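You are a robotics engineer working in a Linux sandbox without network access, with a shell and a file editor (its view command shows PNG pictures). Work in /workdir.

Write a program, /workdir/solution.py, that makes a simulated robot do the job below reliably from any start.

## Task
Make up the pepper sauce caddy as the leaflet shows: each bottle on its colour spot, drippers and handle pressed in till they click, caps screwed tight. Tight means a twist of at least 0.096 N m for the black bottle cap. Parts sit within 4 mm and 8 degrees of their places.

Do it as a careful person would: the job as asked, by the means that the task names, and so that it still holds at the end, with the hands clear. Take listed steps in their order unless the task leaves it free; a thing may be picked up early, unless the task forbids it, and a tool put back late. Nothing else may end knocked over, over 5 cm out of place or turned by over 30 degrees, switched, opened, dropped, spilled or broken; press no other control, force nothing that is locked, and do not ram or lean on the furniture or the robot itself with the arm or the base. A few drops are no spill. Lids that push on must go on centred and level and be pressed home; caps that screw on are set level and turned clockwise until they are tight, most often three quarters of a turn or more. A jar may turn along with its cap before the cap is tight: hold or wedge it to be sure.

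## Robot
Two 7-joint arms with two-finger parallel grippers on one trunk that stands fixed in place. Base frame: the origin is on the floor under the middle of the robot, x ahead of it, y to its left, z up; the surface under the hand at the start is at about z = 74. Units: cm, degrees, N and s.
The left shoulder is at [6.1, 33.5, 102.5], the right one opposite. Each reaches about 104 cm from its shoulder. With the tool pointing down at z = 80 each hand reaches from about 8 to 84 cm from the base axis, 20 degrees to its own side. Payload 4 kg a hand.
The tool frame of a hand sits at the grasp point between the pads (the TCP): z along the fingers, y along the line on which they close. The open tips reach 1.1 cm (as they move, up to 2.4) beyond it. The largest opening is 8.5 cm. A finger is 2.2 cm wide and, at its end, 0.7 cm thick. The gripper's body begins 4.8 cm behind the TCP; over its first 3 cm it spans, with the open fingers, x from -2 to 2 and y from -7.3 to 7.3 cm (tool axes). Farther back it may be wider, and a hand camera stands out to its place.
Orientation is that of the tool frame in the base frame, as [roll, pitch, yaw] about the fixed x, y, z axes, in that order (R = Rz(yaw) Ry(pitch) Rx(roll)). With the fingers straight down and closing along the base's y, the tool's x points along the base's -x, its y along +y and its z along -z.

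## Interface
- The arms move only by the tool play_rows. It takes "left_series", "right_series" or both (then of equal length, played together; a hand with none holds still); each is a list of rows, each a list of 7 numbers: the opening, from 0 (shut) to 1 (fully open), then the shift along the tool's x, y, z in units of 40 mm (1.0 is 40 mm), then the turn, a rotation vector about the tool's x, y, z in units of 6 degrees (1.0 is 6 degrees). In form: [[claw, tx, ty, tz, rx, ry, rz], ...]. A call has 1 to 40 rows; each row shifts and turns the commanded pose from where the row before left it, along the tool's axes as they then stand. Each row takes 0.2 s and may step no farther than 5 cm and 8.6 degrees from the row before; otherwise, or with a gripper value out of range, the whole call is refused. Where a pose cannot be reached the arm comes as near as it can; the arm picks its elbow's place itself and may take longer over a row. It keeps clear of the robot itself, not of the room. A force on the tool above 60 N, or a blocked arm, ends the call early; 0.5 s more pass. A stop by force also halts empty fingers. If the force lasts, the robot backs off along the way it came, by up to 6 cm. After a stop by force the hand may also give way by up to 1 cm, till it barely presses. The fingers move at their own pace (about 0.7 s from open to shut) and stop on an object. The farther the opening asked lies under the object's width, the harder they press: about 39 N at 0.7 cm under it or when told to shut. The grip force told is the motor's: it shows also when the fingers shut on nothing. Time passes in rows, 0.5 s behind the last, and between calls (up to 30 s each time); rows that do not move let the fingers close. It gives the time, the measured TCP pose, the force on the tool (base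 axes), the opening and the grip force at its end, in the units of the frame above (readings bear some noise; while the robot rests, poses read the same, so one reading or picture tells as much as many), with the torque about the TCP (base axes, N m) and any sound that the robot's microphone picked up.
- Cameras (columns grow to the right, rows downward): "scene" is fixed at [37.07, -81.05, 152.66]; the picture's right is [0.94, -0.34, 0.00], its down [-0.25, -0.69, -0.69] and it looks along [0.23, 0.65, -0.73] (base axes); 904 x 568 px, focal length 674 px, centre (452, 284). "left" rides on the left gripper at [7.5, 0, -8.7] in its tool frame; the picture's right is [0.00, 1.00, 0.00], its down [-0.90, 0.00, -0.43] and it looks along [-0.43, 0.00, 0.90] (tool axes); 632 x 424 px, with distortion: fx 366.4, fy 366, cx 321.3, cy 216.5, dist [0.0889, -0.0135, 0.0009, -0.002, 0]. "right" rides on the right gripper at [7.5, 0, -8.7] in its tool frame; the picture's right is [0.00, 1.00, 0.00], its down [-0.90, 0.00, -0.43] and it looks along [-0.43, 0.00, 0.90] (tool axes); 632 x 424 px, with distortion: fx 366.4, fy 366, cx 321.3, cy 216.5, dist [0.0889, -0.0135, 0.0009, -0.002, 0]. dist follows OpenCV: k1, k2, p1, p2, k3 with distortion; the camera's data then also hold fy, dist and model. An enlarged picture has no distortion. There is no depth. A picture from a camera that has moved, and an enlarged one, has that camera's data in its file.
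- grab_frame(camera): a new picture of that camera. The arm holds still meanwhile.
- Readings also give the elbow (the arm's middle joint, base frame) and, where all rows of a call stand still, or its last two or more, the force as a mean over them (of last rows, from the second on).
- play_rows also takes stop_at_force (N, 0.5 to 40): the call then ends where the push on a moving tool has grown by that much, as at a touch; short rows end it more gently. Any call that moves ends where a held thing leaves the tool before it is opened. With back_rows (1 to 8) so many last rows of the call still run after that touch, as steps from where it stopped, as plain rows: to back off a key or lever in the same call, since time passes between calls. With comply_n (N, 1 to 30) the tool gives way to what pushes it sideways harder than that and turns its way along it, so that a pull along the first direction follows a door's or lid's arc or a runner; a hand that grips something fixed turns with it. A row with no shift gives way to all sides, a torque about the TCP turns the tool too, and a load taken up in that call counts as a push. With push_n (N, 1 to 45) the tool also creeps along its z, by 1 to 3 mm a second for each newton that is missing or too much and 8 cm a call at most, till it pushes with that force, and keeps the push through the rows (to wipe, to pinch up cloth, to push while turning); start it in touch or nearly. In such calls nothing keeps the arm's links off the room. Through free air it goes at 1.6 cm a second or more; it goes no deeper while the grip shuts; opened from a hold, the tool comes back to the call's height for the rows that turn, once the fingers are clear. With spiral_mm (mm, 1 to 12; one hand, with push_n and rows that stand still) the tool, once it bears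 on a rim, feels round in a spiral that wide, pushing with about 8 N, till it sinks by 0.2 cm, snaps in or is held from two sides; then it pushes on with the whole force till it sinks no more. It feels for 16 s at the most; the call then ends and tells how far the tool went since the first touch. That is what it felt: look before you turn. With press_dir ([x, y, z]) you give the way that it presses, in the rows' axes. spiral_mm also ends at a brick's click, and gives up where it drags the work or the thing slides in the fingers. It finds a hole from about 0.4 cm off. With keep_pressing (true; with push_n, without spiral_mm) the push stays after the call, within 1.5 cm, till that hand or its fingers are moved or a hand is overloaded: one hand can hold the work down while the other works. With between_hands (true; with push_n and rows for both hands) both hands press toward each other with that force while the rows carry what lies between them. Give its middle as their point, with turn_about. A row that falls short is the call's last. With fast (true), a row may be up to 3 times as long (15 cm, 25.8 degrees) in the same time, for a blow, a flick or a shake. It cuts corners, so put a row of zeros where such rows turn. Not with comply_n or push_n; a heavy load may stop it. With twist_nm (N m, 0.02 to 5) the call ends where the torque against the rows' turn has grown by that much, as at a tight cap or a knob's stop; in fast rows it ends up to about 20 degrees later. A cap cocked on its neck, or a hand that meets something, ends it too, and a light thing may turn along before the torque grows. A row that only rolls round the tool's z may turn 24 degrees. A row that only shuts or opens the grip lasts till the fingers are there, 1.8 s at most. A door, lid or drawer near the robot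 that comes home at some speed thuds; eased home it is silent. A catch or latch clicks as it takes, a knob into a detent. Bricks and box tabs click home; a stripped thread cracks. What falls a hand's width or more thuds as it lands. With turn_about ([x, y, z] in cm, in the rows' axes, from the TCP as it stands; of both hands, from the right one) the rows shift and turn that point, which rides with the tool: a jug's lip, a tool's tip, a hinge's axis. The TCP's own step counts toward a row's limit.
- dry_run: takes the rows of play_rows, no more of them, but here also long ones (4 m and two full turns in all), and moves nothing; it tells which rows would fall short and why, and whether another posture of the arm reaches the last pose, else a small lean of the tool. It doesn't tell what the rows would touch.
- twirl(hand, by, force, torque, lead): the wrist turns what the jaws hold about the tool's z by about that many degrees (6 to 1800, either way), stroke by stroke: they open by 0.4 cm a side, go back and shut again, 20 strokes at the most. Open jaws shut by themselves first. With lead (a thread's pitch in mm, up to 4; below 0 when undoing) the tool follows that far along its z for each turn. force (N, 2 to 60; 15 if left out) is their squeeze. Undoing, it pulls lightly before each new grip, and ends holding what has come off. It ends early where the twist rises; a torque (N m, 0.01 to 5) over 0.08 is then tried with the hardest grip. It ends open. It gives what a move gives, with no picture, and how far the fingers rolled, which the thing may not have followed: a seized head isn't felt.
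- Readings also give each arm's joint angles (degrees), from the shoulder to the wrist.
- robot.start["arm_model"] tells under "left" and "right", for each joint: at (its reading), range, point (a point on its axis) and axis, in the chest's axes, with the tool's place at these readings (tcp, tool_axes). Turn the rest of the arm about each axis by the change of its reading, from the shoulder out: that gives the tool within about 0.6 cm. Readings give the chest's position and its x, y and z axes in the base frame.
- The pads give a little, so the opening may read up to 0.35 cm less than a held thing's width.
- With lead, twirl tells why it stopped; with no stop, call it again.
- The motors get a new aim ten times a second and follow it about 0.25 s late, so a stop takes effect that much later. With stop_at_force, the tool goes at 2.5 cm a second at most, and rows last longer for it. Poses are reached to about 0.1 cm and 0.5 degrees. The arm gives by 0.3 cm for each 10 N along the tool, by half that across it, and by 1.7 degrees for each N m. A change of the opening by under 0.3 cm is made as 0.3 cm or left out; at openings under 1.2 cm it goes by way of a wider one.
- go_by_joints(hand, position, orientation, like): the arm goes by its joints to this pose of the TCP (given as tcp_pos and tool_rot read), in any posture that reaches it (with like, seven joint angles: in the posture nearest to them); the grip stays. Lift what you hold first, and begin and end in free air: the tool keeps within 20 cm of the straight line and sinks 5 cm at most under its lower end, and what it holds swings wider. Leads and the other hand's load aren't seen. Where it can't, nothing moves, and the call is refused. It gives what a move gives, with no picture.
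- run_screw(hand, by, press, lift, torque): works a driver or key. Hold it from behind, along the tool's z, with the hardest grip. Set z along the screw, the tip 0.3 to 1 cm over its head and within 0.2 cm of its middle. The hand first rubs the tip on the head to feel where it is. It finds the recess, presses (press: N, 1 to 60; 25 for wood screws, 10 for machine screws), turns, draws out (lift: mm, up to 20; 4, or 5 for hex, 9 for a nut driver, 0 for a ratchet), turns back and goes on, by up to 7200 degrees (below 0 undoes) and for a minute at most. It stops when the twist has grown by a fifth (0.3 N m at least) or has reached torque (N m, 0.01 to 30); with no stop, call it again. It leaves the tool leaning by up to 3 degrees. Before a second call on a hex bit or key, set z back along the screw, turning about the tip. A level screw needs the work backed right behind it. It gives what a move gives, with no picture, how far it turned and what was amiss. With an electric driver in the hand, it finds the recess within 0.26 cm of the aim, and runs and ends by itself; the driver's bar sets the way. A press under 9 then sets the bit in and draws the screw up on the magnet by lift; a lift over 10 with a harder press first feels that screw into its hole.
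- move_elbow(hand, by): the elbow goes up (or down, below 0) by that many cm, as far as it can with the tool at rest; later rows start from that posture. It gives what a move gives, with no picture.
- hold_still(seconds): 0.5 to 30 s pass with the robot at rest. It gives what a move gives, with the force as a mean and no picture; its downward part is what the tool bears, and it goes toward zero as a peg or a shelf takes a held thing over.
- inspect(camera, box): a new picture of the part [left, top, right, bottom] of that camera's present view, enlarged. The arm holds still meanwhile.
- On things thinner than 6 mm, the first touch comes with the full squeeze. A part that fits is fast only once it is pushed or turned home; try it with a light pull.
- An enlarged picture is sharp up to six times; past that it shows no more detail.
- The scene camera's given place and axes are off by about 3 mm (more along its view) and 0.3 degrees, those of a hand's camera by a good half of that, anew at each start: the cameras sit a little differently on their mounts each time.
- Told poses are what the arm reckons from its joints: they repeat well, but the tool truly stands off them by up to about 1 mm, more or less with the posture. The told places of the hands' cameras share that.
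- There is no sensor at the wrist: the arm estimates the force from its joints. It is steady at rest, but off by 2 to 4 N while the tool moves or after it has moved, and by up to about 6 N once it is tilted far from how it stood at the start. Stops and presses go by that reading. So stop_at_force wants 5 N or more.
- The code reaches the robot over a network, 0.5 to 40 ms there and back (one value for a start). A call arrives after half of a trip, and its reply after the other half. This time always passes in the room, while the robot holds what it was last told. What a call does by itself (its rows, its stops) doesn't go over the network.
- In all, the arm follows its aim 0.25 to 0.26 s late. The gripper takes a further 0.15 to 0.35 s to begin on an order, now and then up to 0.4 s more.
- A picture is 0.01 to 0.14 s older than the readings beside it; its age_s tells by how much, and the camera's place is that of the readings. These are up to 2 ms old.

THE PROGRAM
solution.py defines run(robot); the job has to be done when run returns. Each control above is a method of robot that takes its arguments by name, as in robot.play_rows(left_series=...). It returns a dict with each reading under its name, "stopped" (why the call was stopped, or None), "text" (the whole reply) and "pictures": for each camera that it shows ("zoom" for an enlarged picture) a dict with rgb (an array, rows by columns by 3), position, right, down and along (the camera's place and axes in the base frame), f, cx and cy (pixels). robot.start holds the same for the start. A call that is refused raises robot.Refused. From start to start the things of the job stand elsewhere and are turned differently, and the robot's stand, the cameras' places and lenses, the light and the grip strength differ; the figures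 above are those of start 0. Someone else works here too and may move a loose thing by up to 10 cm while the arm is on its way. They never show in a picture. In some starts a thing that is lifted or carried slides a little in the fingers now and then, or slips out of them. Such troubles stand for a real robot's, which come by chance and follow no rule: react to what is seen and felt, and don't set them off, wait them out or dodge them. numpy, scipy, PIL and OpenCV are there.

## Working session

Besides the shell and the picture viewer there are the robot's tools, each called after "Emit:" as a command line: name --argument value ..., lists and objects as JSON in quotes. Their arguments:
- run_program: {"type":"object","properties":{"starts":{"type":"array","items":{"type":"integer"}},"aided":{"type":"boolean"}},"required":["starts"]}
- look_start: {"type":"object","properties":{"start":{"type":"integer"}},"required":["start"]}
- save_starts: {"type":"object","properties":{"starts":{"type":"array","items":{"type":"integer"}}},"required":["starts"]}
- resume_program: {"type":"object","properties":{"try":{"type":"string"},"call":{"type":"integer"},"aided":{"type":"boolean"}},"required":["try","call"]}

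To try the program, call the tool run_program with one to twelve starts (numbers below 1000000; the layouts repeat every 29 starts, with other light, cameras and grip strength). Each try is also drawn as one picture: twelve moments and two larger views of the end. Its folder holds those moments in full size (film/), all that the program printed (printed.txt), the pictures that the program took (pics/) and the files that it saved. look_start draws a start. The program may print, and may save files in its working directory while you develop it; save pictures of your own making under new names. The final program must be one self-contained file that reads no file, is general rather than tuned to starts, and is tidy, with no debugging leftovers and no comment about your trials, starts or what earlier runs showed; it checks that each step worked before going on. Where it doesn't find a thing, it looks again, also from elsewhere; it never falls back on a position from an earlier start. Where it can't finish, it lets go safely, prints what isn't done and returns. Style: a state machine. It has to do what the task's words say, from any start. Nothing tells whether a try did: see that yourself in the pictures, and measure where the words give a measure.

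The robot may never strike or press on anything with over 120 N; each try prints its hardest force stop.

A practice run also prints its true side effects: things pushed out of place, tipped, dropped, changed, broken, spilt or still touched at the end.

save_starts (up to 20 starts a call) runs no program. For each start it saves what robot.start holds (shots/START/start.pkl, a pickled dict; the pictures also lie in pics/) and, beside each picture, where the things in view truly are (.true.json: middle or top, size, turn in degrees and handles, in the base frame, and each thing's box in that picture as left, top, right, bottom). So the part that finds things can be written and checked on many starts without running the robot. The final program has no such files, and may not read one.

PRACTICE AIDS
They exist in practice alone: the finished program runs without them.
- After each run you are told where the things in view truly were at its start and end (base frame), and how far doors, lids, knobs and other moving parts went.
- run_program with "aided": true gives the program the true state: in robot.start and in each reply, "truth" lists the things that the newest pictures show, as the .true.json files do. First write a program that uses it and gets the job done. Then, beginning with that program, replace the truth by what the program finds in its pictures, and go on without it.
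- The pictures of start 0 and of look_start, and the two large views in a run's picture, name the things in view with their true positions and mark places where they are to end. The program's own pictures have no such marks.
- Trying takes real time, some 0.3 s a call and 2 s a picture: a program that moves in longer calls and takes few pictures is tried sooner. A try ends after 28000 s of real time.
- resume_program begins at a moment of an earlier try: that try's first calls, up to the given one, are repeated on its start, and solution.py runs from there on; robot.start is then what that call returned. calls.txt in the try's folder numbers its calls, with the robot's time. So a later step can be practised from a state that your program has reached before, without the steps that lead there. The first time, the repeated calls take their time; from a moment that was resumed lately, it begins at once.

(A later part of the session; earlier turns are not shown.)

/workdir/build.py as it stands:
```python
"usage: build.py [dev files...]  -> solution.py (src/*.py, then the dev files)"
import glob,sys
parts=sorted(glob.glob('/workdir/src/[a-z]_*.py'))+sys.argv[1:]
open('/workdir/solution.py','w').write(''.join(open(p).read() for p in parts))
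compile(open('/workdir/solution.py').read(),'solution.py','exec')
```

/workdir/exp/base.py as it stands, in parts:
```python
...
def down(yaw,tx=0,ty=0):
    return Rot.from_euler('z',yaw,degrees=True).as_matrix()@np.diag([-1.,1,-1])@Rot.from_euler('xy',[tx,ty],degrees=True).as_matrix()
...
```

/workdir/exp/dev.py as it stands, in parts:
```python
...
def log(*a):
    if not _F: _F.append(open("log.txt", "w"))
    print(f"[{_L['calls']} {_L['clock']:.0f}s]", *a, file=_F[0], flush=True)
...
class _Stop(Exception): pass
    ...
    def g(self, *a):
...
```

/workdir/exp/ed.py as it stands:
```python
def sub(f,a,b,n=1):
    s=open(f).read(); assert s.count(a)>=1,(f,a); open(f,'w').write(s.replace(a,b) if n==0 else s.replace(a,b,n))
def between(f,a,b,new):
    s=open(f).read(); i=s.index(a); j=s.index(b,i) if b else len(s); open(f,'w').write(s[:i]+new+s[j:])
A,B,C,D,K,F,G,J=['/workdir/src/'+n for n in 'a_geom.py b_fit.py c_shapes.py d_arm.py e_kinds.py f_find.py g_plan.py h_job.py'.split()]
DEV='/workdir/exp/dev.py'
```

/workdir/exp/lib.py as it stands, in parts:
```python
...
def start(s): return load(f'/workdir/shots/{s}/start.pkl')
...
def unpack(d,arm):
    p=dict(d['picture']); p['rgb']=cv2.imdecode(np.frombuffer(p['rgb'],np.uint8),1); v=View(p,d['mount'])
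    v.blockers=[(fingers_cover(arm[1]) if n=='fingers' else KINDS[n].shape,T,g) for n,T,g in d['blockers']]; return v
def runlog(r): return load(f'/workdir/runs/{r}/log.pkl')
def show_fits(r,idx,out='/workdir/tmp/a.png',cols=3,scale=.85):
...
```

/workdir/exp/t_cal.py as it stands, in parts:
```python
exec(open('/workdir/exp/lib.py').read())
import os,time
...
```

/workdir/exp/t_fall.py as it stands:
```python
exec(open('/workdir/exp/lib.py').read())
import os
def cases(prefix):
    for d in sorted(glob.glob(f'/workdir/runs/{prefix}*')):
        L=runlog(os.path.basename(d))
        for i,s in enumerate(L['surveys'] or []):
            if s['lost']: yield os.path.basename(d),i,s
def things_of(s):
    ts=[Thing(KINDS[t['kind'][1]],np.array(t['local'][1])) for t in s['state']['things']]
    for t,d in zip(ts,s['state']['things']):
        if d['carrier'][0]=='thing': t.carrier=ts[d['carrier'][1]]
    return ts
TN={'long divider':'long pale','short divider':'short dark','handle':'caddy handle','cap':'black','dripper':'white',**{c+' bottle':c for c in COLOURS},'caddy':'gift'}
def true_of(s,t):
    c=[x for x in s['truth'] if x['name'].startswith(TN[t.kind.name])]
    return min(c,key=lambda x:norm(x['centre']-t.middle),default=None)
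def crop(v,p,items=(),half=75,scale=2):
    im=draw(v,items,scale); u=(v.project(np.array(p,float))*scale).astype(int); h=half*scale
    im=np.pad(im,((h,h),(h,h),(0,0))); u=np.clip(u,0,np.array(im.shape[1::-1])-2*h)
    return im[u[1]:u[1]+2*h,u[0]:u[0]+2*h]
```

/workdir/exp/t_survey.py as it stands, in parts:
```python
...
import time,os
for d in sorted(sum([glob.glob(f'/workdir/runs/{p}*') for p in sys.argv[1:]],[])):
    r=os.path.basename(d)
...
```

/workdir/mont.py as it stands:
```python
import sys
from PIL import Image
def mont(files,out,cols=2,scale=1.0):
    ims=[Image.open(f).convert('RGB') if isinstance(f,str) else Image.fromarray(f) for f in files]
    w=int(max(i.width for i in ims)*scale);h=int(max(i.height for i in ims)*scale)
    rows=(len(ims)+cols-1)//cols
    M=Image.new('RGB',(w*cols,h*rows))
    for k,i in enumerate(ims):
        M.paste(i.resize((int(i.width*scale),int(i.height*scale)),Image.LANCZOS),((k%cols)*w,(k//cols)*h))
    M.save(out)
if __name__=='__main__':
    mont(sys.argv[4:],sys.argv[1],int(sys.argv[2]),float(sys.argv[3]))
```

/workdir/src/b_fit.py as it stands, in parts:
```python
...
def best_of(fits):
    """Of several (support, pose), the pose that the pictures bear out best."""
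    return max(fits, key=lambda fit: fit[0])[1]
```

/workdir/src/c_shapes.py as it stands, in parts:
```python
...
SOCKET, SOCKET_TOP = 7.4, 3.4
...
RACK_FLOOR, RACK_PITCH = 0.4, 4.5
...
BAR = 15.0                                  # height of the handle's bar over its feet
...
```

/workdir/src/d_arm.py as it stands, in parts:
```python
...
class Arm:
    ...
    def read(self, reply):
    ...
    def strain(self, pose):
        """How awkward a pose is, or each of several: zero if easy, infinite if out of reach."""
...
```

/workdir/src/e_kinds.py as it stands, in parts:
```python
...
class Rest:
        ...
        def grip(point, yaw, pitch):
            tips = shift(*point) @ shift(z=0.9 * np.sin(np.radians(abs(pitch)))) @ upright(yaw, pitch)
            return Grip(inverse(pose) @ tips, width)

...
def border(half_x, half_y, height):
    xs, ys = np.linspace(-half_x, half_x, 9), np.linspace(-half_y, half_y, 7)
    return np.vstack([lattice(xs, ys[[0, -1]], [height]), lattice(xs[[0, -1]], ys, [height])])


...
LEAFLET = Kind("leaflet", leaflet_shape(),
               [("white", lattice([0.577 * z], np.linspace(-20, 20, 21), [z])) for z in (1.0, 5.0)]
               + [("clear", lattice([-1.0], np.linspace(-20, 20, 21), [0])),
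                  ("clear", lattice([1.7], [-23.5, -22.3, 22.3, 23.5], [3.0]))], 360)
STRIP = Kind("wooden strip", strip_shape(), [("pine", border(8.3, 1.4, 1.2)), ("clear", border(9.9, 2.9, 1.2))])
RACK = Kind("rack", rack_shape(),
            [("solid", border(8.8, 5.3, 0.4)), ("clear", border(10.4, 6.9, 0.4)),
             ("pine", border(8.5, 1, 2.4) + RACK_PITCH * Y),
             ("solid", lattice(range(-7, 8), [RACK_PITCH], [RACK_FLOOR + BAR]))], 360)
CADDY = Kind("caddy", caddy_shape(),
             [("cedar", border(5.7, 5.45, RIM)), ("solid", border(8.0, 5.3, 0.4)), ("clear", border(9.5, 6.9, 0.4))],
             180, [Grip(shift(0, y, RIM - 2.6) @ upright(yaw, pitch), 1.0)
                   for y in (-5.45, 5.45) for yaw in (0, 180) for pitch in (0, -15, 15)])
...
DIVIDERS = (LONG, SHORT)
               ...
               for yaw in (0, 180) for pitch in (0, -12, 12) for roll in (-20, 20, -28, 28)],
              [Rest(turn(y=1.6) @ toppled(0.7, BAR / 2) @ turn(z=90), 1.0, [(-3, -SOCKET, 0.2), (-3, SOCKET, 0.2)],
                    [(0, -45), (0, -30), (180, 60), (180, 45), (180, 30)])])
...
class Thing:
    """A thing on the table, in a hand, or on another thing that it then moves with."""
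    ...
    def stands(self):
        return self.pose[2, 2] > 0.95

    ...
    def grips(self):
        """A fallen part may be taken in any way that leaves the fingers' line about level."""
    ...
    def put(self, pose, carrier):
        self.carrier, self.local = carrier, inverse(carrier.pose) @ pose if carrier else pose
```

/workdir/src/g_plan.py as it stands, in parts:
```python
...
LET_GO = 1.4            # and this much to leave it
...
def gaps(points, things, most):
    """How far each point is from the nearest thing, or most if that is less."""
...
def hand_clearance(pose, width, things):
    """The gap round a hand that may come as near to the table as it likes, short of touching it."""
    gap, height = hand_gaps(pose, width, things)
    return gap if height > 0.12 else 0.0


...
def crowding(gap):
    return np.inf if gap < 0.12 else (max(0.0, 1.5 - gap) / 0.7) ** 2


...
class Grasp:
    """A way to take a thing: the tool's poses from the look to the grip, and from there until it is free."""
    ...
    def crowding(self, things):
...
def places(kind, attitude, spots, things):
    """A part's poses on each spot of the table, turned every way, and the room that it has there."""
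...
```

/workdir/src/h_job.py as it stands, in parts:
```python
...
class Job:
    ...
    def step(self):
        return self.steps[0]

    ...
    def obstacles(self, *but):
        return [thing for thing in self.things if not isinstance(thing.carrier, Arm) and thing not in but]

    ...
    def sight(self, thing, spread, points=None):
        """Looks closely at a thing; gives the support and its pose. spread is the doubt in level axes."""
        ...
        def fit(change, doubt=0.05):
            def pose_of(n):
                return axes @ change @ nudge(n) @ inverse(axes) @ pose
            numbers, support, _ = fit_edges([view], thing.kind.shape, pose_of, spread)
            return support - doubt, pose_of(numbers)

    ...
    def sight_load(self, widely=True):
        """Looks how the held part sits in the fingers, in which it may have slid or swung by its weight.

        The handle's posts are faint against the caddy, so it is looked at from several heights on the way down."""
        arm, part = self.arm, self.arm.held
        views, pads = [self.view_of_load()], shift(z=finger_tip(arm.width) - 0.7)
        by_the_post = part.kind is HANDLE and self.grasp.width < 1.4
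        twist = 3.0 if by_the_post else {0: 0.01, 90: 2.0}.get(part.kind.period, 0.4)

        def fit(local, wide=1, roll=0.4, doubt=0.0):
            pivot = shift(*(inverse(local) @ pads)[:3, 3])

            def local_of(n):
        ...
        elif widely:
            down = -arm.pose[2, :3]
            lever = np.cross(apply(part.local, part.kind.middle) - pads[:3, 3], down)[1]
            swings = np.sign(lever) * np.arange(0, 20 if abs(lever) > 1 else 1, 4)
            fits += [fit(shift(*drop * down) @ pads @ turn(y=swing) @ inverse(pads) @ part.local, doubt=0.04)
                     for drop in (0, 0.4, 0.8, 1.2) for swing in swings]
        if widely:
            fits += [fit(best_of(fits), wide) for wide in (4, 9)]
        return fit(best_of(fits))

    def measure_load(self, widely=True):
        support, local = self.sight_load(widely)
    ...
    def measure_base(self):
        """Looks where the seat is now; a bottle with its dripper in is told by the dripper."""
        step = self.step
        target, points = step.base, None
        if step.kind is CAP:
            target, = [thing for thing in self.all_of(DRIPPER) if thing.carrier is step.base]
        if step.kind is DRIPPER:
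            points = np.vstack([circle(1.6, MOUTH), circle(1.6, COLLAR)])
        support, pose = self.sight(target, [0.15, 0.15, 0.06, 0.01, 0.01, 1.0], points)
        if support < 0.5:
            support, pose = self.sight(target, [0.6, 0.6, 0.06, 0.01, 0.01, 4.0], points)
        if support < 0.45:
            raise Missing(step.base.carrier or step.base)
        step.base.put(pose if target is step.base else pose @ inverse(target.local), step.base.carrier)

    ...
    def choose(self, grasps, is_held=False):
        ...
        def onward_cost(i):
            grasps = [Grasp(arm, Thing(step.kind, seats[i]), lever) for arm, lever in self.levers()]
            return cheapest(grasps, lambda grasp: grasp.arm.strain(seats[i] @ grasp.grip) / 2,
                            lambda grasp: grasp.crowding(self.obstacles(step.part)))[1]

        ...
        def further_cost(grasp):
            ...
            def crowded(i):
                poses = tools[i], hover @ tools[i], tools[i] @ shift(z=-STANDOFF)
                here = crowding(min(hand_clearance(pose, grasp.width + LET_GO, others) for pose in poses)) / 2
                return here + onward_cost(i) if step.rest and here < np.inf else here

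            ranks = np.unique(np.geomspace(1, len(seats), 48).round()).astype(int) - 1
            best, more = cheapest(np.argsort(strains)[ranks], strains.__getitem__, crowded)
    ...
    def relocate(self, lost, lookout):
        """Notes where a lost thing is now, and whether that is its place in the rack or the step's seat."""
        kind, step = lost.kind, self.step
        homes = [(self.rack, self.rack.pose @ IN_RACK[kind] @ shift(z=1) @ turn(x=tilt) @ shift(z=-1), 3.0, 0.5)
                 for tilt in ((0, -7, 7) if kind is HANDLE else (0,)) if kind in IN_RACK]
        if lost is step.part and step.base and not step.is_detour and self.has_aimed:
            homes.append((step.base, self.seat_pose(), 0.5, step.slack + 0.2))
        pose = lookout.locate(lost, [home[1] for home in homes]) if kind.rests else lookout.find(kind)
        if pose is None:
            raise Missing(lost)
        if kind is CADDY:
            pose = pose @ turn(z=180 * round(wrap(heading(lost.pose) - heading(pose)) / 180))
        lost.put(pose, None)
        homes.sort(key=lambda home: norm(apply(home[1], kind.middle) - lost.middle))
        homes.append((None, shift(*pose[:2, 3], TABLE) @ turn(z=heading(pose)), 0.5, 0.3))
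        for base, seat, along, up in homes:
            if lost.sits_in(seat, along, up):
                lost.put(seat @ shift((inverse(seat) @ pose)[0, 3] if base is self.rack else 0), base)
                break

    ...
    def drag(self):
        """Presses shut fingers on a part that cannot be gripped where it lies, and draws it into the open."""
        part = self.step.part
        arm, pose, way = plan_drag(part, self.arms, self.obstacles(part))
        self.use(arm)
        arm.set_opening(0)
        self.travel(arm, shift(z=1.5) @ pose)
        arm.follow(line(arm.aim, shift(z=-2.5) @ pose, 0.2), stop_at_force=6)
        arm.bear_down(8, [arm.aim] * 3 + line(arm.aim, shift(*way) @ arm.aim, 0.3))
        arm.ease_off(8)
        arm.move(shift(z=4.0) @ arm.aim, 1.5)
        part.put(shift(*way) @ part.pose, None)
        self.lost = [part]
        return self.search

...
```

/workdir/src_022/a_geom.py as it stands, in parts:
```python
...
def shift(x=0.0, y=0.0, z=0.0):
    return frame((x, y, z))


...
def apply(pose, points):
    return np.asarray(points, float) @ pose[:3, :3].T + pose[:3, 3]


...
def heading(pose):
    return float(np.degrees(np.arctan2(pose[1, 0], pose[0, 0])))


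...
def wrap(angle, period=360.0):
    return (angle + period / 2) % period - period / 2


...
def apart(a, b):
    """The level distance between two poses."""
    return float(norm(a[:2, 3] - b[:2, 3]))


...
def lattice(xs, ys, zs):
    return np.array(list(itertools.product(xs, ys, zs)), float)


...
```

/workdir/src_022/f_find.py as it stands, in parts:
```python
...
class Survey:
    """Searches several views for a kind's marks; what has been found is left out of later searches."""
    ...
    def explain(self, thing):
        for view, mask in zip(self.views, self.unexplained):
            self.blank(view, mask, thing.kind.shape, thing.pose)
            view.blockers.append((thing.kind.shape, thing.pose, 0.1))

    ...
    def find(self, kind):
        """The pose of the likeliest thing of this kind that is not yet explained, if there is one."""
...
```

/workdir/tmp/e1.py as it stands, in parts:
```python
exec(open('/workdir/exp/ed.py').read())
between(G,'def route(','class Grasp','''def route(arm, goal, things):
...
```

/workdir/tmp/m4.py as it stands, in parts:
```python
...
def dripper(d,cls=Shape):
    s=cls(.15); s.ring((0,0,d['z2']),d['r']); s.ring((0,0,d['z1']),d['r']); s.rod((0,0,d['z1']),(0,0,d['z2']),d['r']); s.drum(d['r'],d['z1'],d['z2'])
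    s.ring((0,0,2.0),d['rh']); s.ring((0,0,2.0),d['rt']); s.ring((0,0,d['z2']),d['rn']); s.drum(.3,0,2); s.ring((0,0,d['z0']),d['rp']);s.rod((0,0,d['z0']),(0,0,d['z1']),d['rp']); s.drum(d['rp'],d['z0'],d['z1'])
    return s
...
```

View /workdir/tmp/a.png

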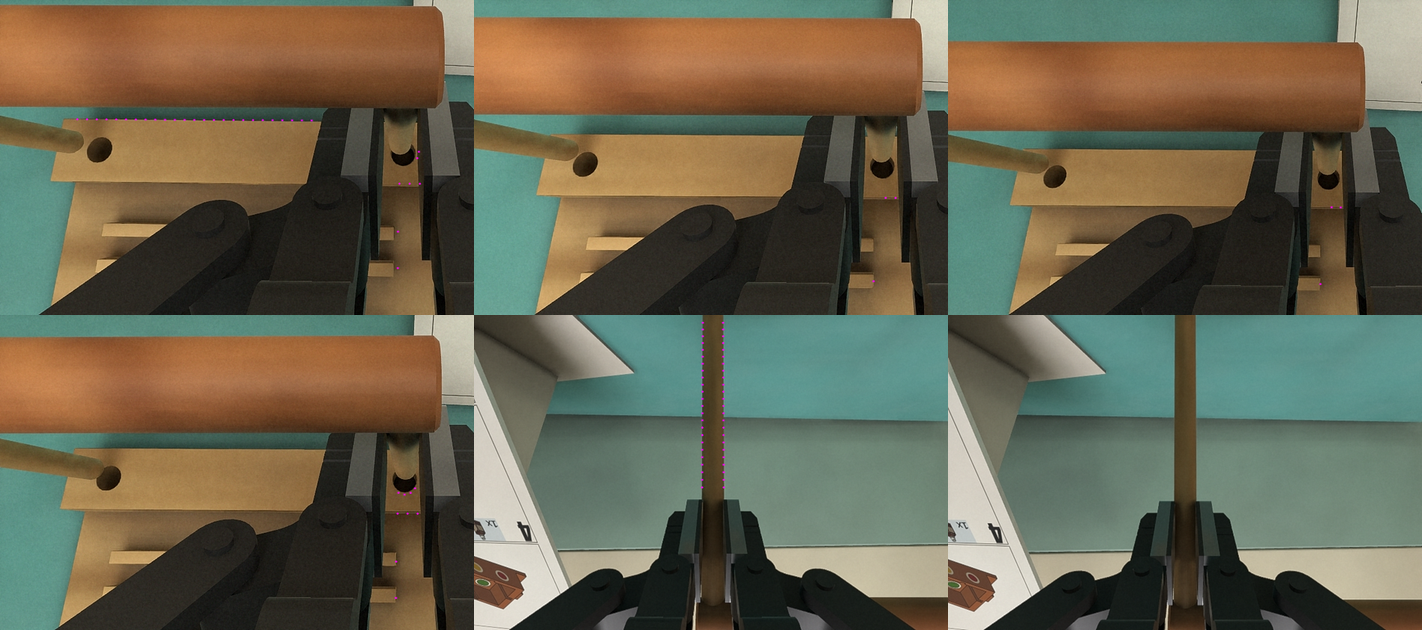

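```bash
cd /workdir; cat > tmp/rk.py <<'E'
exec(open('/workdir/exp/lib.py').read())
import time,os
marks=RACK.marks
for d in sorted(sum([glob.glob(f'/workdir/runs/{p}*') for p in sys.argv[1:]],[])):
    r=os.path.basename(d)
    if not os.path.exists(d+'/log.pkl'): continue
    s=runlog(r)['surveys'][0]; sv=Survey([unpack(*v) for v in s['views']])
    for k in [LEAFLET, CADDY]: sv.explain(Thing(k,sv.find(k)))
    RACK.marks=marks; p=sv.find(RACK); a=sv.places(RACK,3)
    RACK.marks=marks[:3]; q=sv.find(RACK); b=sv.places(RACK,3)
    f=lambda pl:[f"{s:.2f}@{apart(x,p):.0f}/{abs(wrap(heading(x)-heading(p))):.0f}" for s,x in pl]
    print(r,'none' if q is None else f"{apart(p,q):.2f} {wrap(heading(p)-heading(q)):.1f}",f(a),f(b),flush=True)
E
python3 tmp/rk.py 020 021 024 019 2>&1 | cut -c1-150
```

```text
019_start0 0.00 0.0 ['0.67@0/2', '0.25@9/178', '0.16@4/178'] ['0.72@1/178', '0.29@55/174', '0.26@8/174']
019_start1 0.00 0.0 ['0.78@0/1', '0.30@9/175', '0.20@4/1'] ['0.79@0/177', '0.32@46/177', '0.29@8/175']
019_start2 0.00 -0.0 ['0.79@0/0', '0.26@9/180', '0.20@4/0'] ['0.80@0/0', '0.31@53/176', '0.27@4/180']
019_start3 0.00 0.0 ['0.84@0/1', '0.21@9/179', '0.21@4/1'] ['0.84@0/1', '0.26@4/179', '0.26@4/1']
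019_start4 0.00 0.0 ['0.74@0/0', '0.24@9/180', '0.16@4/0'] ['0.74@0/0', '0.32@53/168', '0.25@4/180']
019_start6 0.00 -0.0 ['0.73@0/2', '0.24@9/178', '0.18@4/2'] ['0.76@1/178', '0.29@4/178', '0.32@58/154']
019_start7 0.00 0.0 ['0.78@0/1', '0.20@9/177', '0.18@4/3'] ['0.78@0/1', '0.28@4/179', '0.28@4/177']
020_start58 0.00 -0.0 ['0.68@0/2', '0.25@9/178', '0.17@4/2'] ['0.68@0/2', '0.33@56/174', '0.27@4/178']
020_start59 0.00 0.0 ['0.80@0/1', '0.29@9/175', '0.19@4/1'] ['0.82@0/1', '0.29@9/175', '0.32@46/177']
020_start62 0.00 0.0 ['0.64@0/0', '0.24@9/180', '0.15@4/0'] ['0.65@0/0', '0.29@53/164', '0.25@8/176']
020_start63 0.00 0.0 ['0.63@0/2', '0.24@9/178', '0.14@4/2'] ['0.71@1/178', '0.27@57/170', '0.25@4/2']
020_start64 0.00 0.0 ['0.85@0/2', '0.25@9/178', '0.20@4/2'] ['0.85@0/2', '0.33@57/154', '0.29@4/178']
020_start65 0.00 0.0 ['0.81@0/2', '0.20@4/2', '0.19@9/178'] ['0.81@0/2', '0.28@4/178', '0.27@4/178']
021_start66 0.00 -0.0 ['0.78@0/2', '0.24@9/178', '0.18@4/2'] ['0.84@0/178', '0.29@55/174', '0.27@4/2']
021_start67 0.00 0.0 ['0.87@0/1', '0.22@9/179', '0.22@4/1'] ['0.87@0/1', '0.27@5/1', '0.26@4/179']
021_start68 0.00 0.0 ['0.76@0/1', '0.26@9/179', '0.24@5/5'] ['0.76@0/1', '0.29@45/177', '0.27@4/175']
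021_start69 0.00 0.0 ['0.85@0/3', '0.29@9/179', '0.21@4/1'] ['0.85@0/3', '0.32@56/167', '0.27@9/179']
021_start70 0.00 -0.0 ['0.71@0/2', '0.26@9/178', '0.19@9/2'] ['0.71@0/178', '0.31@4/178', '0.28@4/6']
021_start71 0.00 0.0 ['0.61@0/2', '0.22@9/178', '0.14@4/2'] ['0.65@1/178', '0.31@57/158', '0.24@7/174']
024_start67 0.00 0.0 ['0.88@0/1', '0.22@9/179', '0.23@4/1'] ['0.88@0/1', '0.28@5/1', '0.27@4/179']
024_start69 0.00 0.0 ['0.84@0/3', '0.29@9/179', '0.22@4/1'] ['0.84@0/3', '0.32@56/167', '0.27@9/179']
024_start71 0.00 0.0 ['0.60@0/2', '0.22@9/178', '0.15@4/2'] ['0.64@1/178', '0.31@57/158', '0.24@7/174']
024_start87 0.00 0.0 ['0.76@0/2', '0.24@9/178', '0.17@6/2'] ['0.76@0/2', '0.30@55/174', '0.26@4/178']
024_start91 0.00 0.0 ['0.72@0/0', '0.24@9/180', '0.16@4/0'] ['0.73@0/0', '0.31@53/164', '0.24@8/180']
024_start95 0.00 -0.0 ['0.68@1/2', '0.22@9/178', '0.16@4/2'] ['0.72@1/178', '0.31@55/178', '0.25@4/178']
```

```bash
cd /workdir; cat > tmp/e.py <<'E'
exec(open('/workdir/exp/ed.py').read())
sub(K,'''             ("pine", border(8.5, 1, 2.4) + RACK_PITCH * Y),
             ("solid", lattice(range(-7, 8), [RACK_PITCH], [RACK_FLOOR + BAR]))], 360)''','''             ("pine", border(8.5, 1, 2.4) + RACK_PITCH * Y)], 360)''')
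sub(K,'''1.0, [(-3, -SOCKET, 0.2), (-3, SOCKET, 0.2)],''','''1.0, lattice([-3, 4], [-SOCKET, SOCKET], [0.2]),''')
sub(J,'''        if kind is CADDY:
            pose = pose @''','''        if not kind.rests:
            pose = pose @''')
sub(J,'''        if support < 0.5:
            support, pose = self.sight(target, [0.6, 0.6, 0.06, 0.01, 0.01, 4.0], points)
''','''        if support < 0.5 and step.is_detour:
            return
        if support < 0.5:
            support, pose = self.sight(target, [0.6, 0.6, 0.06, 0.01, 0.01, 4.0], points)
''')
sub(J,'''"""Looks where the seat is now; a bottle with its dripper in is told by the dripper."""''','''"""Looks where the seat is now; a bottle with its dripper in is told by the dripper.

        On a detour the fingers may hide the rack, and its holes are then felt for where they were last seen."""''')
sub(J,'''                here = crowding(min(hand_clearance(pose, grasp.width + LET_GO, others) for pose in poses)) / 2
                return here + onward_cost(i) if step.rest and here < np.inf else here
''','''                here = crowding(min(hand_clearance(pose, grasp.width + LET_GO, others) for pose in poses)) / 2
                looks_away = step.base is not None and (tools[i] @ arm.camera)[2, 2] > -0.4
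                return here + onward_cost(i) if step.rest and here < np.inf else here + 10 * looks_away
''')
sub(J,'''        part.put(shift(*way) @ part.pose, None)
        self.lost = [part]
''','''        swept = np.linspace(0, way, 9)[:, None] + apply(part.pose, part.kind.skin)
        self.lost = [thing for thing in self.obstacles(part)
                     if thing.carrier is None and gaps(swept, [thing], 1).min() < 0.5] + [part]
        part.put(shift(*way) @ part.pose, None)
''')
sub(J,'''        The handle's posts are faint against the caddy, so it is looked at from several heights on the way down."""''','''        The handle's posts are faint against the caddy, so it is looked at from several heights on the way down.
        A divider is seen edge-on, so the picture has to speak clearly for a change."""''')
sub(J,'''        return fit(best_of(fits))

    def measure_load''','''        best = fit(best_of(fits))
        return fits[0] if part.kind in DIVIDERS and best[0] < fits[0][0] + 0.09 else best

    def measure_load''')
E
python3 tmp/e.py; cat exp/fake.py | head -60
```

```text
"kinematic dry run of the planner on true layouts (no pictures, no physics)"
exec(open('/workdir/exp/lib.py').read())
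import time
NAME={'gift caddy':CADDY,'short dark divider':RACK,'dripper rack':STRIP,'white dripper':DRIPPER,'black bottle cap':CAP,**{c+' sauce bottle':BOTTLES[c] for c in COLOURS}}
LEAF={0:(86,-21,16),1:(89,-17,-5),2:(88,-2,17),3:(83,-7,-12),4:(87,-6,6),5:(87,-14,-3),6:(86,-15,13),7:(79,-16,-6),9:(93,-8,-1),11:(83,-2,-15),12:(84,-4,-11),13:(90,6,3)}
class R: 
    class Refused(Exception): pass
ROWS=[0]
def follow(a,path,**o):
    ROWS[0]+=len(path)+2.5
    for p,q in zip([a.aim]+path,path):
        d=inverse(p)@q; assert norm(d[:3,3])<5 and norm(rotation_vector(d))<8.6,(norm(d[:3,3]),norm(rotation_vector(d)))
    tw=[a.posture(p) for p in path]
    if max(t[0] for t in tw)>a.reach+.6 or max(t[3] for t in tw)>113 or (max(abs(t[4]) for t in tw[2:]+[tw[-1]])>150 and ROWS[0]>130): print('   ! path',np.abs(tw).max(0))
    a.aim=a.pose=path[-1]; a.joints=[0,20,0,80,0,80,-a.roll_sense*a.posture(a.pose)[4]]
    a.clicks+=("push_n" in o); a.twist+=.1; a.stopped=None; a.width=a.opening if not a.held else a.held_width; return "twist_nm" not in o
Arm.can_follow=lambda a,p:True; Arm.follow=follow; Arm.unwind=lambda a,p:None; Arm.calibrate=lambda a:None; Arm.twist=0; Arm.look=lambda a,p=None:None; Arm.call=lambda *a,**k:None
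def so(a,w): a.opening=w; a.width=max(w,J.grasp.width)
Arm.set_opening=so
Job.sight=lambda j,t,s,p=None:(1,t.pose); Job.sight_load=lambda j,w=0:(1,j.arm.held.local)
class Survey:
    def __init__(s,v): pass
    def explain(s,t): pass
    def find(s,k):
        if k is LEAFLET: x,y,a=LEAF.get(S,(88,-10,0)); return shift(x,y,74)@turn(z=a)
        for t in TR:
            if NAME.get(t['name']) is k: TR.remove(t); p=tpose(t); p[2,3]=74; return p
        if k is STRIP: return shift(65,-37,74)@turn(z=90)
    def spots(s,c): return {k:np.array([a*2.7,b*2.7,.8]) for k,(a,b) in dict(green=(-1,1),brown=(1,1),red=(-1,-1),yellow=(1,-1)).items()}
op=Job.plan
def plan(j):
    t=time.time(); r=op(j)
    if j.steps:
        g=j.grasp; OUT.append(f"{j.step.kind.name[:3]}:{g.arm.side[0]}{lean(g.grip):.0f}/{g.strain():.1f}/{g.crowding(j.obstacles()):.1f}"+(f"({time.time()-t:.0f}s)" if time.time()-t>3 else '')+(f"->{j.seat[:2,3]}" if j.step.kind is CADDY else ''))
    return r
Job.plan=plan
for S in map(int,sys.argv[1:]):
    r=R(); r.start=start(S); TR=survey_views(S)[1] if S in SURV else truth(S); OUT=[]; ROWS[0]=0
    J=Job(r); t0=time.time(); J.run(); print(S,' '.join(OUT),f'rows {ROWS[0]*.2:.0f}s cpu {time.time()-t0:.0f}')
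```

```bash
cd /workdir; cat > exp/t_grab.py <<'E'
"which grasps are there for the recorded fallen poses"
exec(open('/workdir/exp/t_fall.py').read())
import re,time
class R: start=start(0)
arms=[Arm(R,s) for s in ('right','left')]
for r,i,s in cases(sys.argv[1]):
    ts=things_of(s); t=ts[s['lost'][-1]]
    if t.kind.name!=sys.argv[2] or t.stands(): continue
    keep=[x for x in ts if x.kind in (RACK,STRIP,LEAFLET,CADDY) or x.carrier or x is t]
    t0=time.time(); gs=[Grasp(a,t,g) for g in t.grips() for a in arms]
    ok=[(g.strain(),g) for g in gs]; ok=[(c+g.crowding(keep),g) for c,g in ok if c<np.inf]; ok=sorted([x for x in ok if x[0]<np.inf],key=lambda x:x[0])
    print(r,i,t.middle,len(gs),len(ok),[(round(float(c),1),round(g.grip[2,3],1)) for c,g in ok[:3]],f'{time.time()-t0:.0f}s')
E
python3 exp/t_grab.py 024 handle; python3 exp/t_grab.py 022 handle
```

```text
024_start67 6 [84.14 23.23 76.05] 128 10 [(0.7, np.float64(2.4)), (0.7, np.float64(2.4)), (1.5, np.float64(9.4))] 0s
024_start67 7 [81.07 25.26 74.84] 144 8 [(0.5, np.float64(2.9)), (0.7, np.float64(9.9)), (1.0, np.float64(9.9))] 0s
024_start67 8 [81.2  25.16 74.81] 144 8 [(0.6, np.float64(2.9)), (0.7, np.float64(9.9)), (1.0, np.float64(9.9))] 0s
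024_start67 9 [89.35 32.81 74.8 ] 144 9 [(1.4, np.float64(2.9)), (2.0, np.float64(2.4)), (2.0, np.float64(9.4))] 0s
024_start67 10 [88.92 38.17 74.79] 144 10 [(0.6, np.float64(2.9)), (2.5, np.float64(9.4)), (2.6, np.float64(2.4))] 0s
024_start67 11 [83.25 35.03 74.79] 144 14 [(0.6, np.float64(2.9)), (0.6, np.float64(2.9)), (0.7, np.float64(9.9))] 0s
024_start67 12 [82.63 35.77 74.8 ] 144 14 [(0.6, np.float64(2.9)), (0.6, np.float64(2.9)), (0.6, np.float64(9.9))] 0s
024_start67 13 [82.63 35.77 74.8 ] 144 14 [(0.6, np.float64(2.9)), (0.6, np.float64(2.9)), (0.6, np.float64(9.9))] 0s
024_start67 14 [92.03 31.91 74.8 ] 144 12 [(1.5, np.float64(2.9)), (2.5, np.float64(9.4)), (2.7, np.float64(2.4))] 0s
024_start67 15 [82.87 35.83 74.79] 144 14 [(0.5, np.float64(2.9)), (0.5, np.float64(2.9)), (0.6, np.float64(9.9))] 0s
024_start87 14 [57.13  9.66 79.61] 144 88 [(0.0, np.float64(10.6)), (0.0, np.float64(10.6)), (0.0, np.float64(10.6))] 0s
024_start91 5 [97.18 30.54 74.79] 144 4 [(4.5, np.float64(2.4)), (4.7, np.float64(2.4)), (6.0, np.float64(8.8))] 0s
024_start91 6 [97.18 30.54 74.79] 144 4 [(4.5, np.float64(2.4)), (4.7, np.float64(2.4)), (6.0, np.float64(8.8))] 0s
024_start91 7 [97.18 30.54 74.79] 144 4 [(4.5, np.float64(2.4)), (4.7, np.float64(2.4)), (6.0, np.float64(8.8))] 0s
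024_start91 8 [92.44 37.84 81.41] 96 4 [(7.7, np.float64(12.7)), (7.8, np.float64(12.7)), (8.0, np.float64(5.7))] 0s
024_start91 9 [92.44 37.84 81.41] 96 4 [(7.7, np.float64(12.7)), (7.8, np.float64(12.7)), (8.0, np.float64(5.7))] 0s
024_start91 10 [99.32 28.9  74.85] 144 0 [] 0s
024_start91 11 [99.29 38.86 74.84] 144 4 [(3.6, np.float64(2.4)), (4.4, np.float64(2.4)), (4.9, np.float64(1.8))] 0s
024_start91 12 [99.29 38.86 74.84] 144 4 [(3.6, np.float64(2.4)), (4.4, np.float64(2.4)), (4.9, np.float64(1.8))] 0s
024_start91 13 [99.94 38.84 74.91] 144 1 [(4.8, np.float64(1.8))] 0s
022_start87 8 [105.86  37.49  77.27] 112 0 [] 0s
022_start87 9 [105.86  37.49  77.27] 112 0 [] 0s
```

```bash
cd /workdir; awk 'length>120{print FILENAME": "FNR": "$0}' src/*.py; python3 exp/fake.py 0 3 2>&1 | tail -5 | cut -c1-400; python3 build.py exp/dev.py
```

```text
0 cad:l0/0.0/0.0->[ 42. -10.] lon:l0/0.6/0.4 sho:l0/0.1/2.2 bro:l12/0.3/0.0 gre:l0/0.0/0.0 yel:l0/0.0/0.0 red:l0/0.0/0.0 dri:r0/0.0/0.0 dri:r0/0.0/0.1 dri:r10/0.2/0.0 dri:r10/0.3/0.0 cap:r0/0.0/0.0 cap:r0/0.2/0.0 cap:r0/0.0/0.0 cap:r0/0.3/0.0 han:l20/1.3/0.0 rows 487s cpu 7
3 cad:l0/0.0/0.0->[54.  2.] lon:l0/0.0/0.4 sho:l0/1.0/2.2 bro:l12/0.4/0.0 gre:l12/0.3/0.0 yel:l0/0.0/0.0 red:l0/0.0/0.0 dri:l0/0.0/0.1 dri:l10/0.5/0.0 dri:r0/0.0/0.0 dri:r10/0.2/0.0 cap:r0/0.0/0.0 cap:r0/0.2/0.0 cap:r0/0.0/0.0 cap:r0/0.7/0.0 han:l23/1.3/0.0 rows 484s cpu 8
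```

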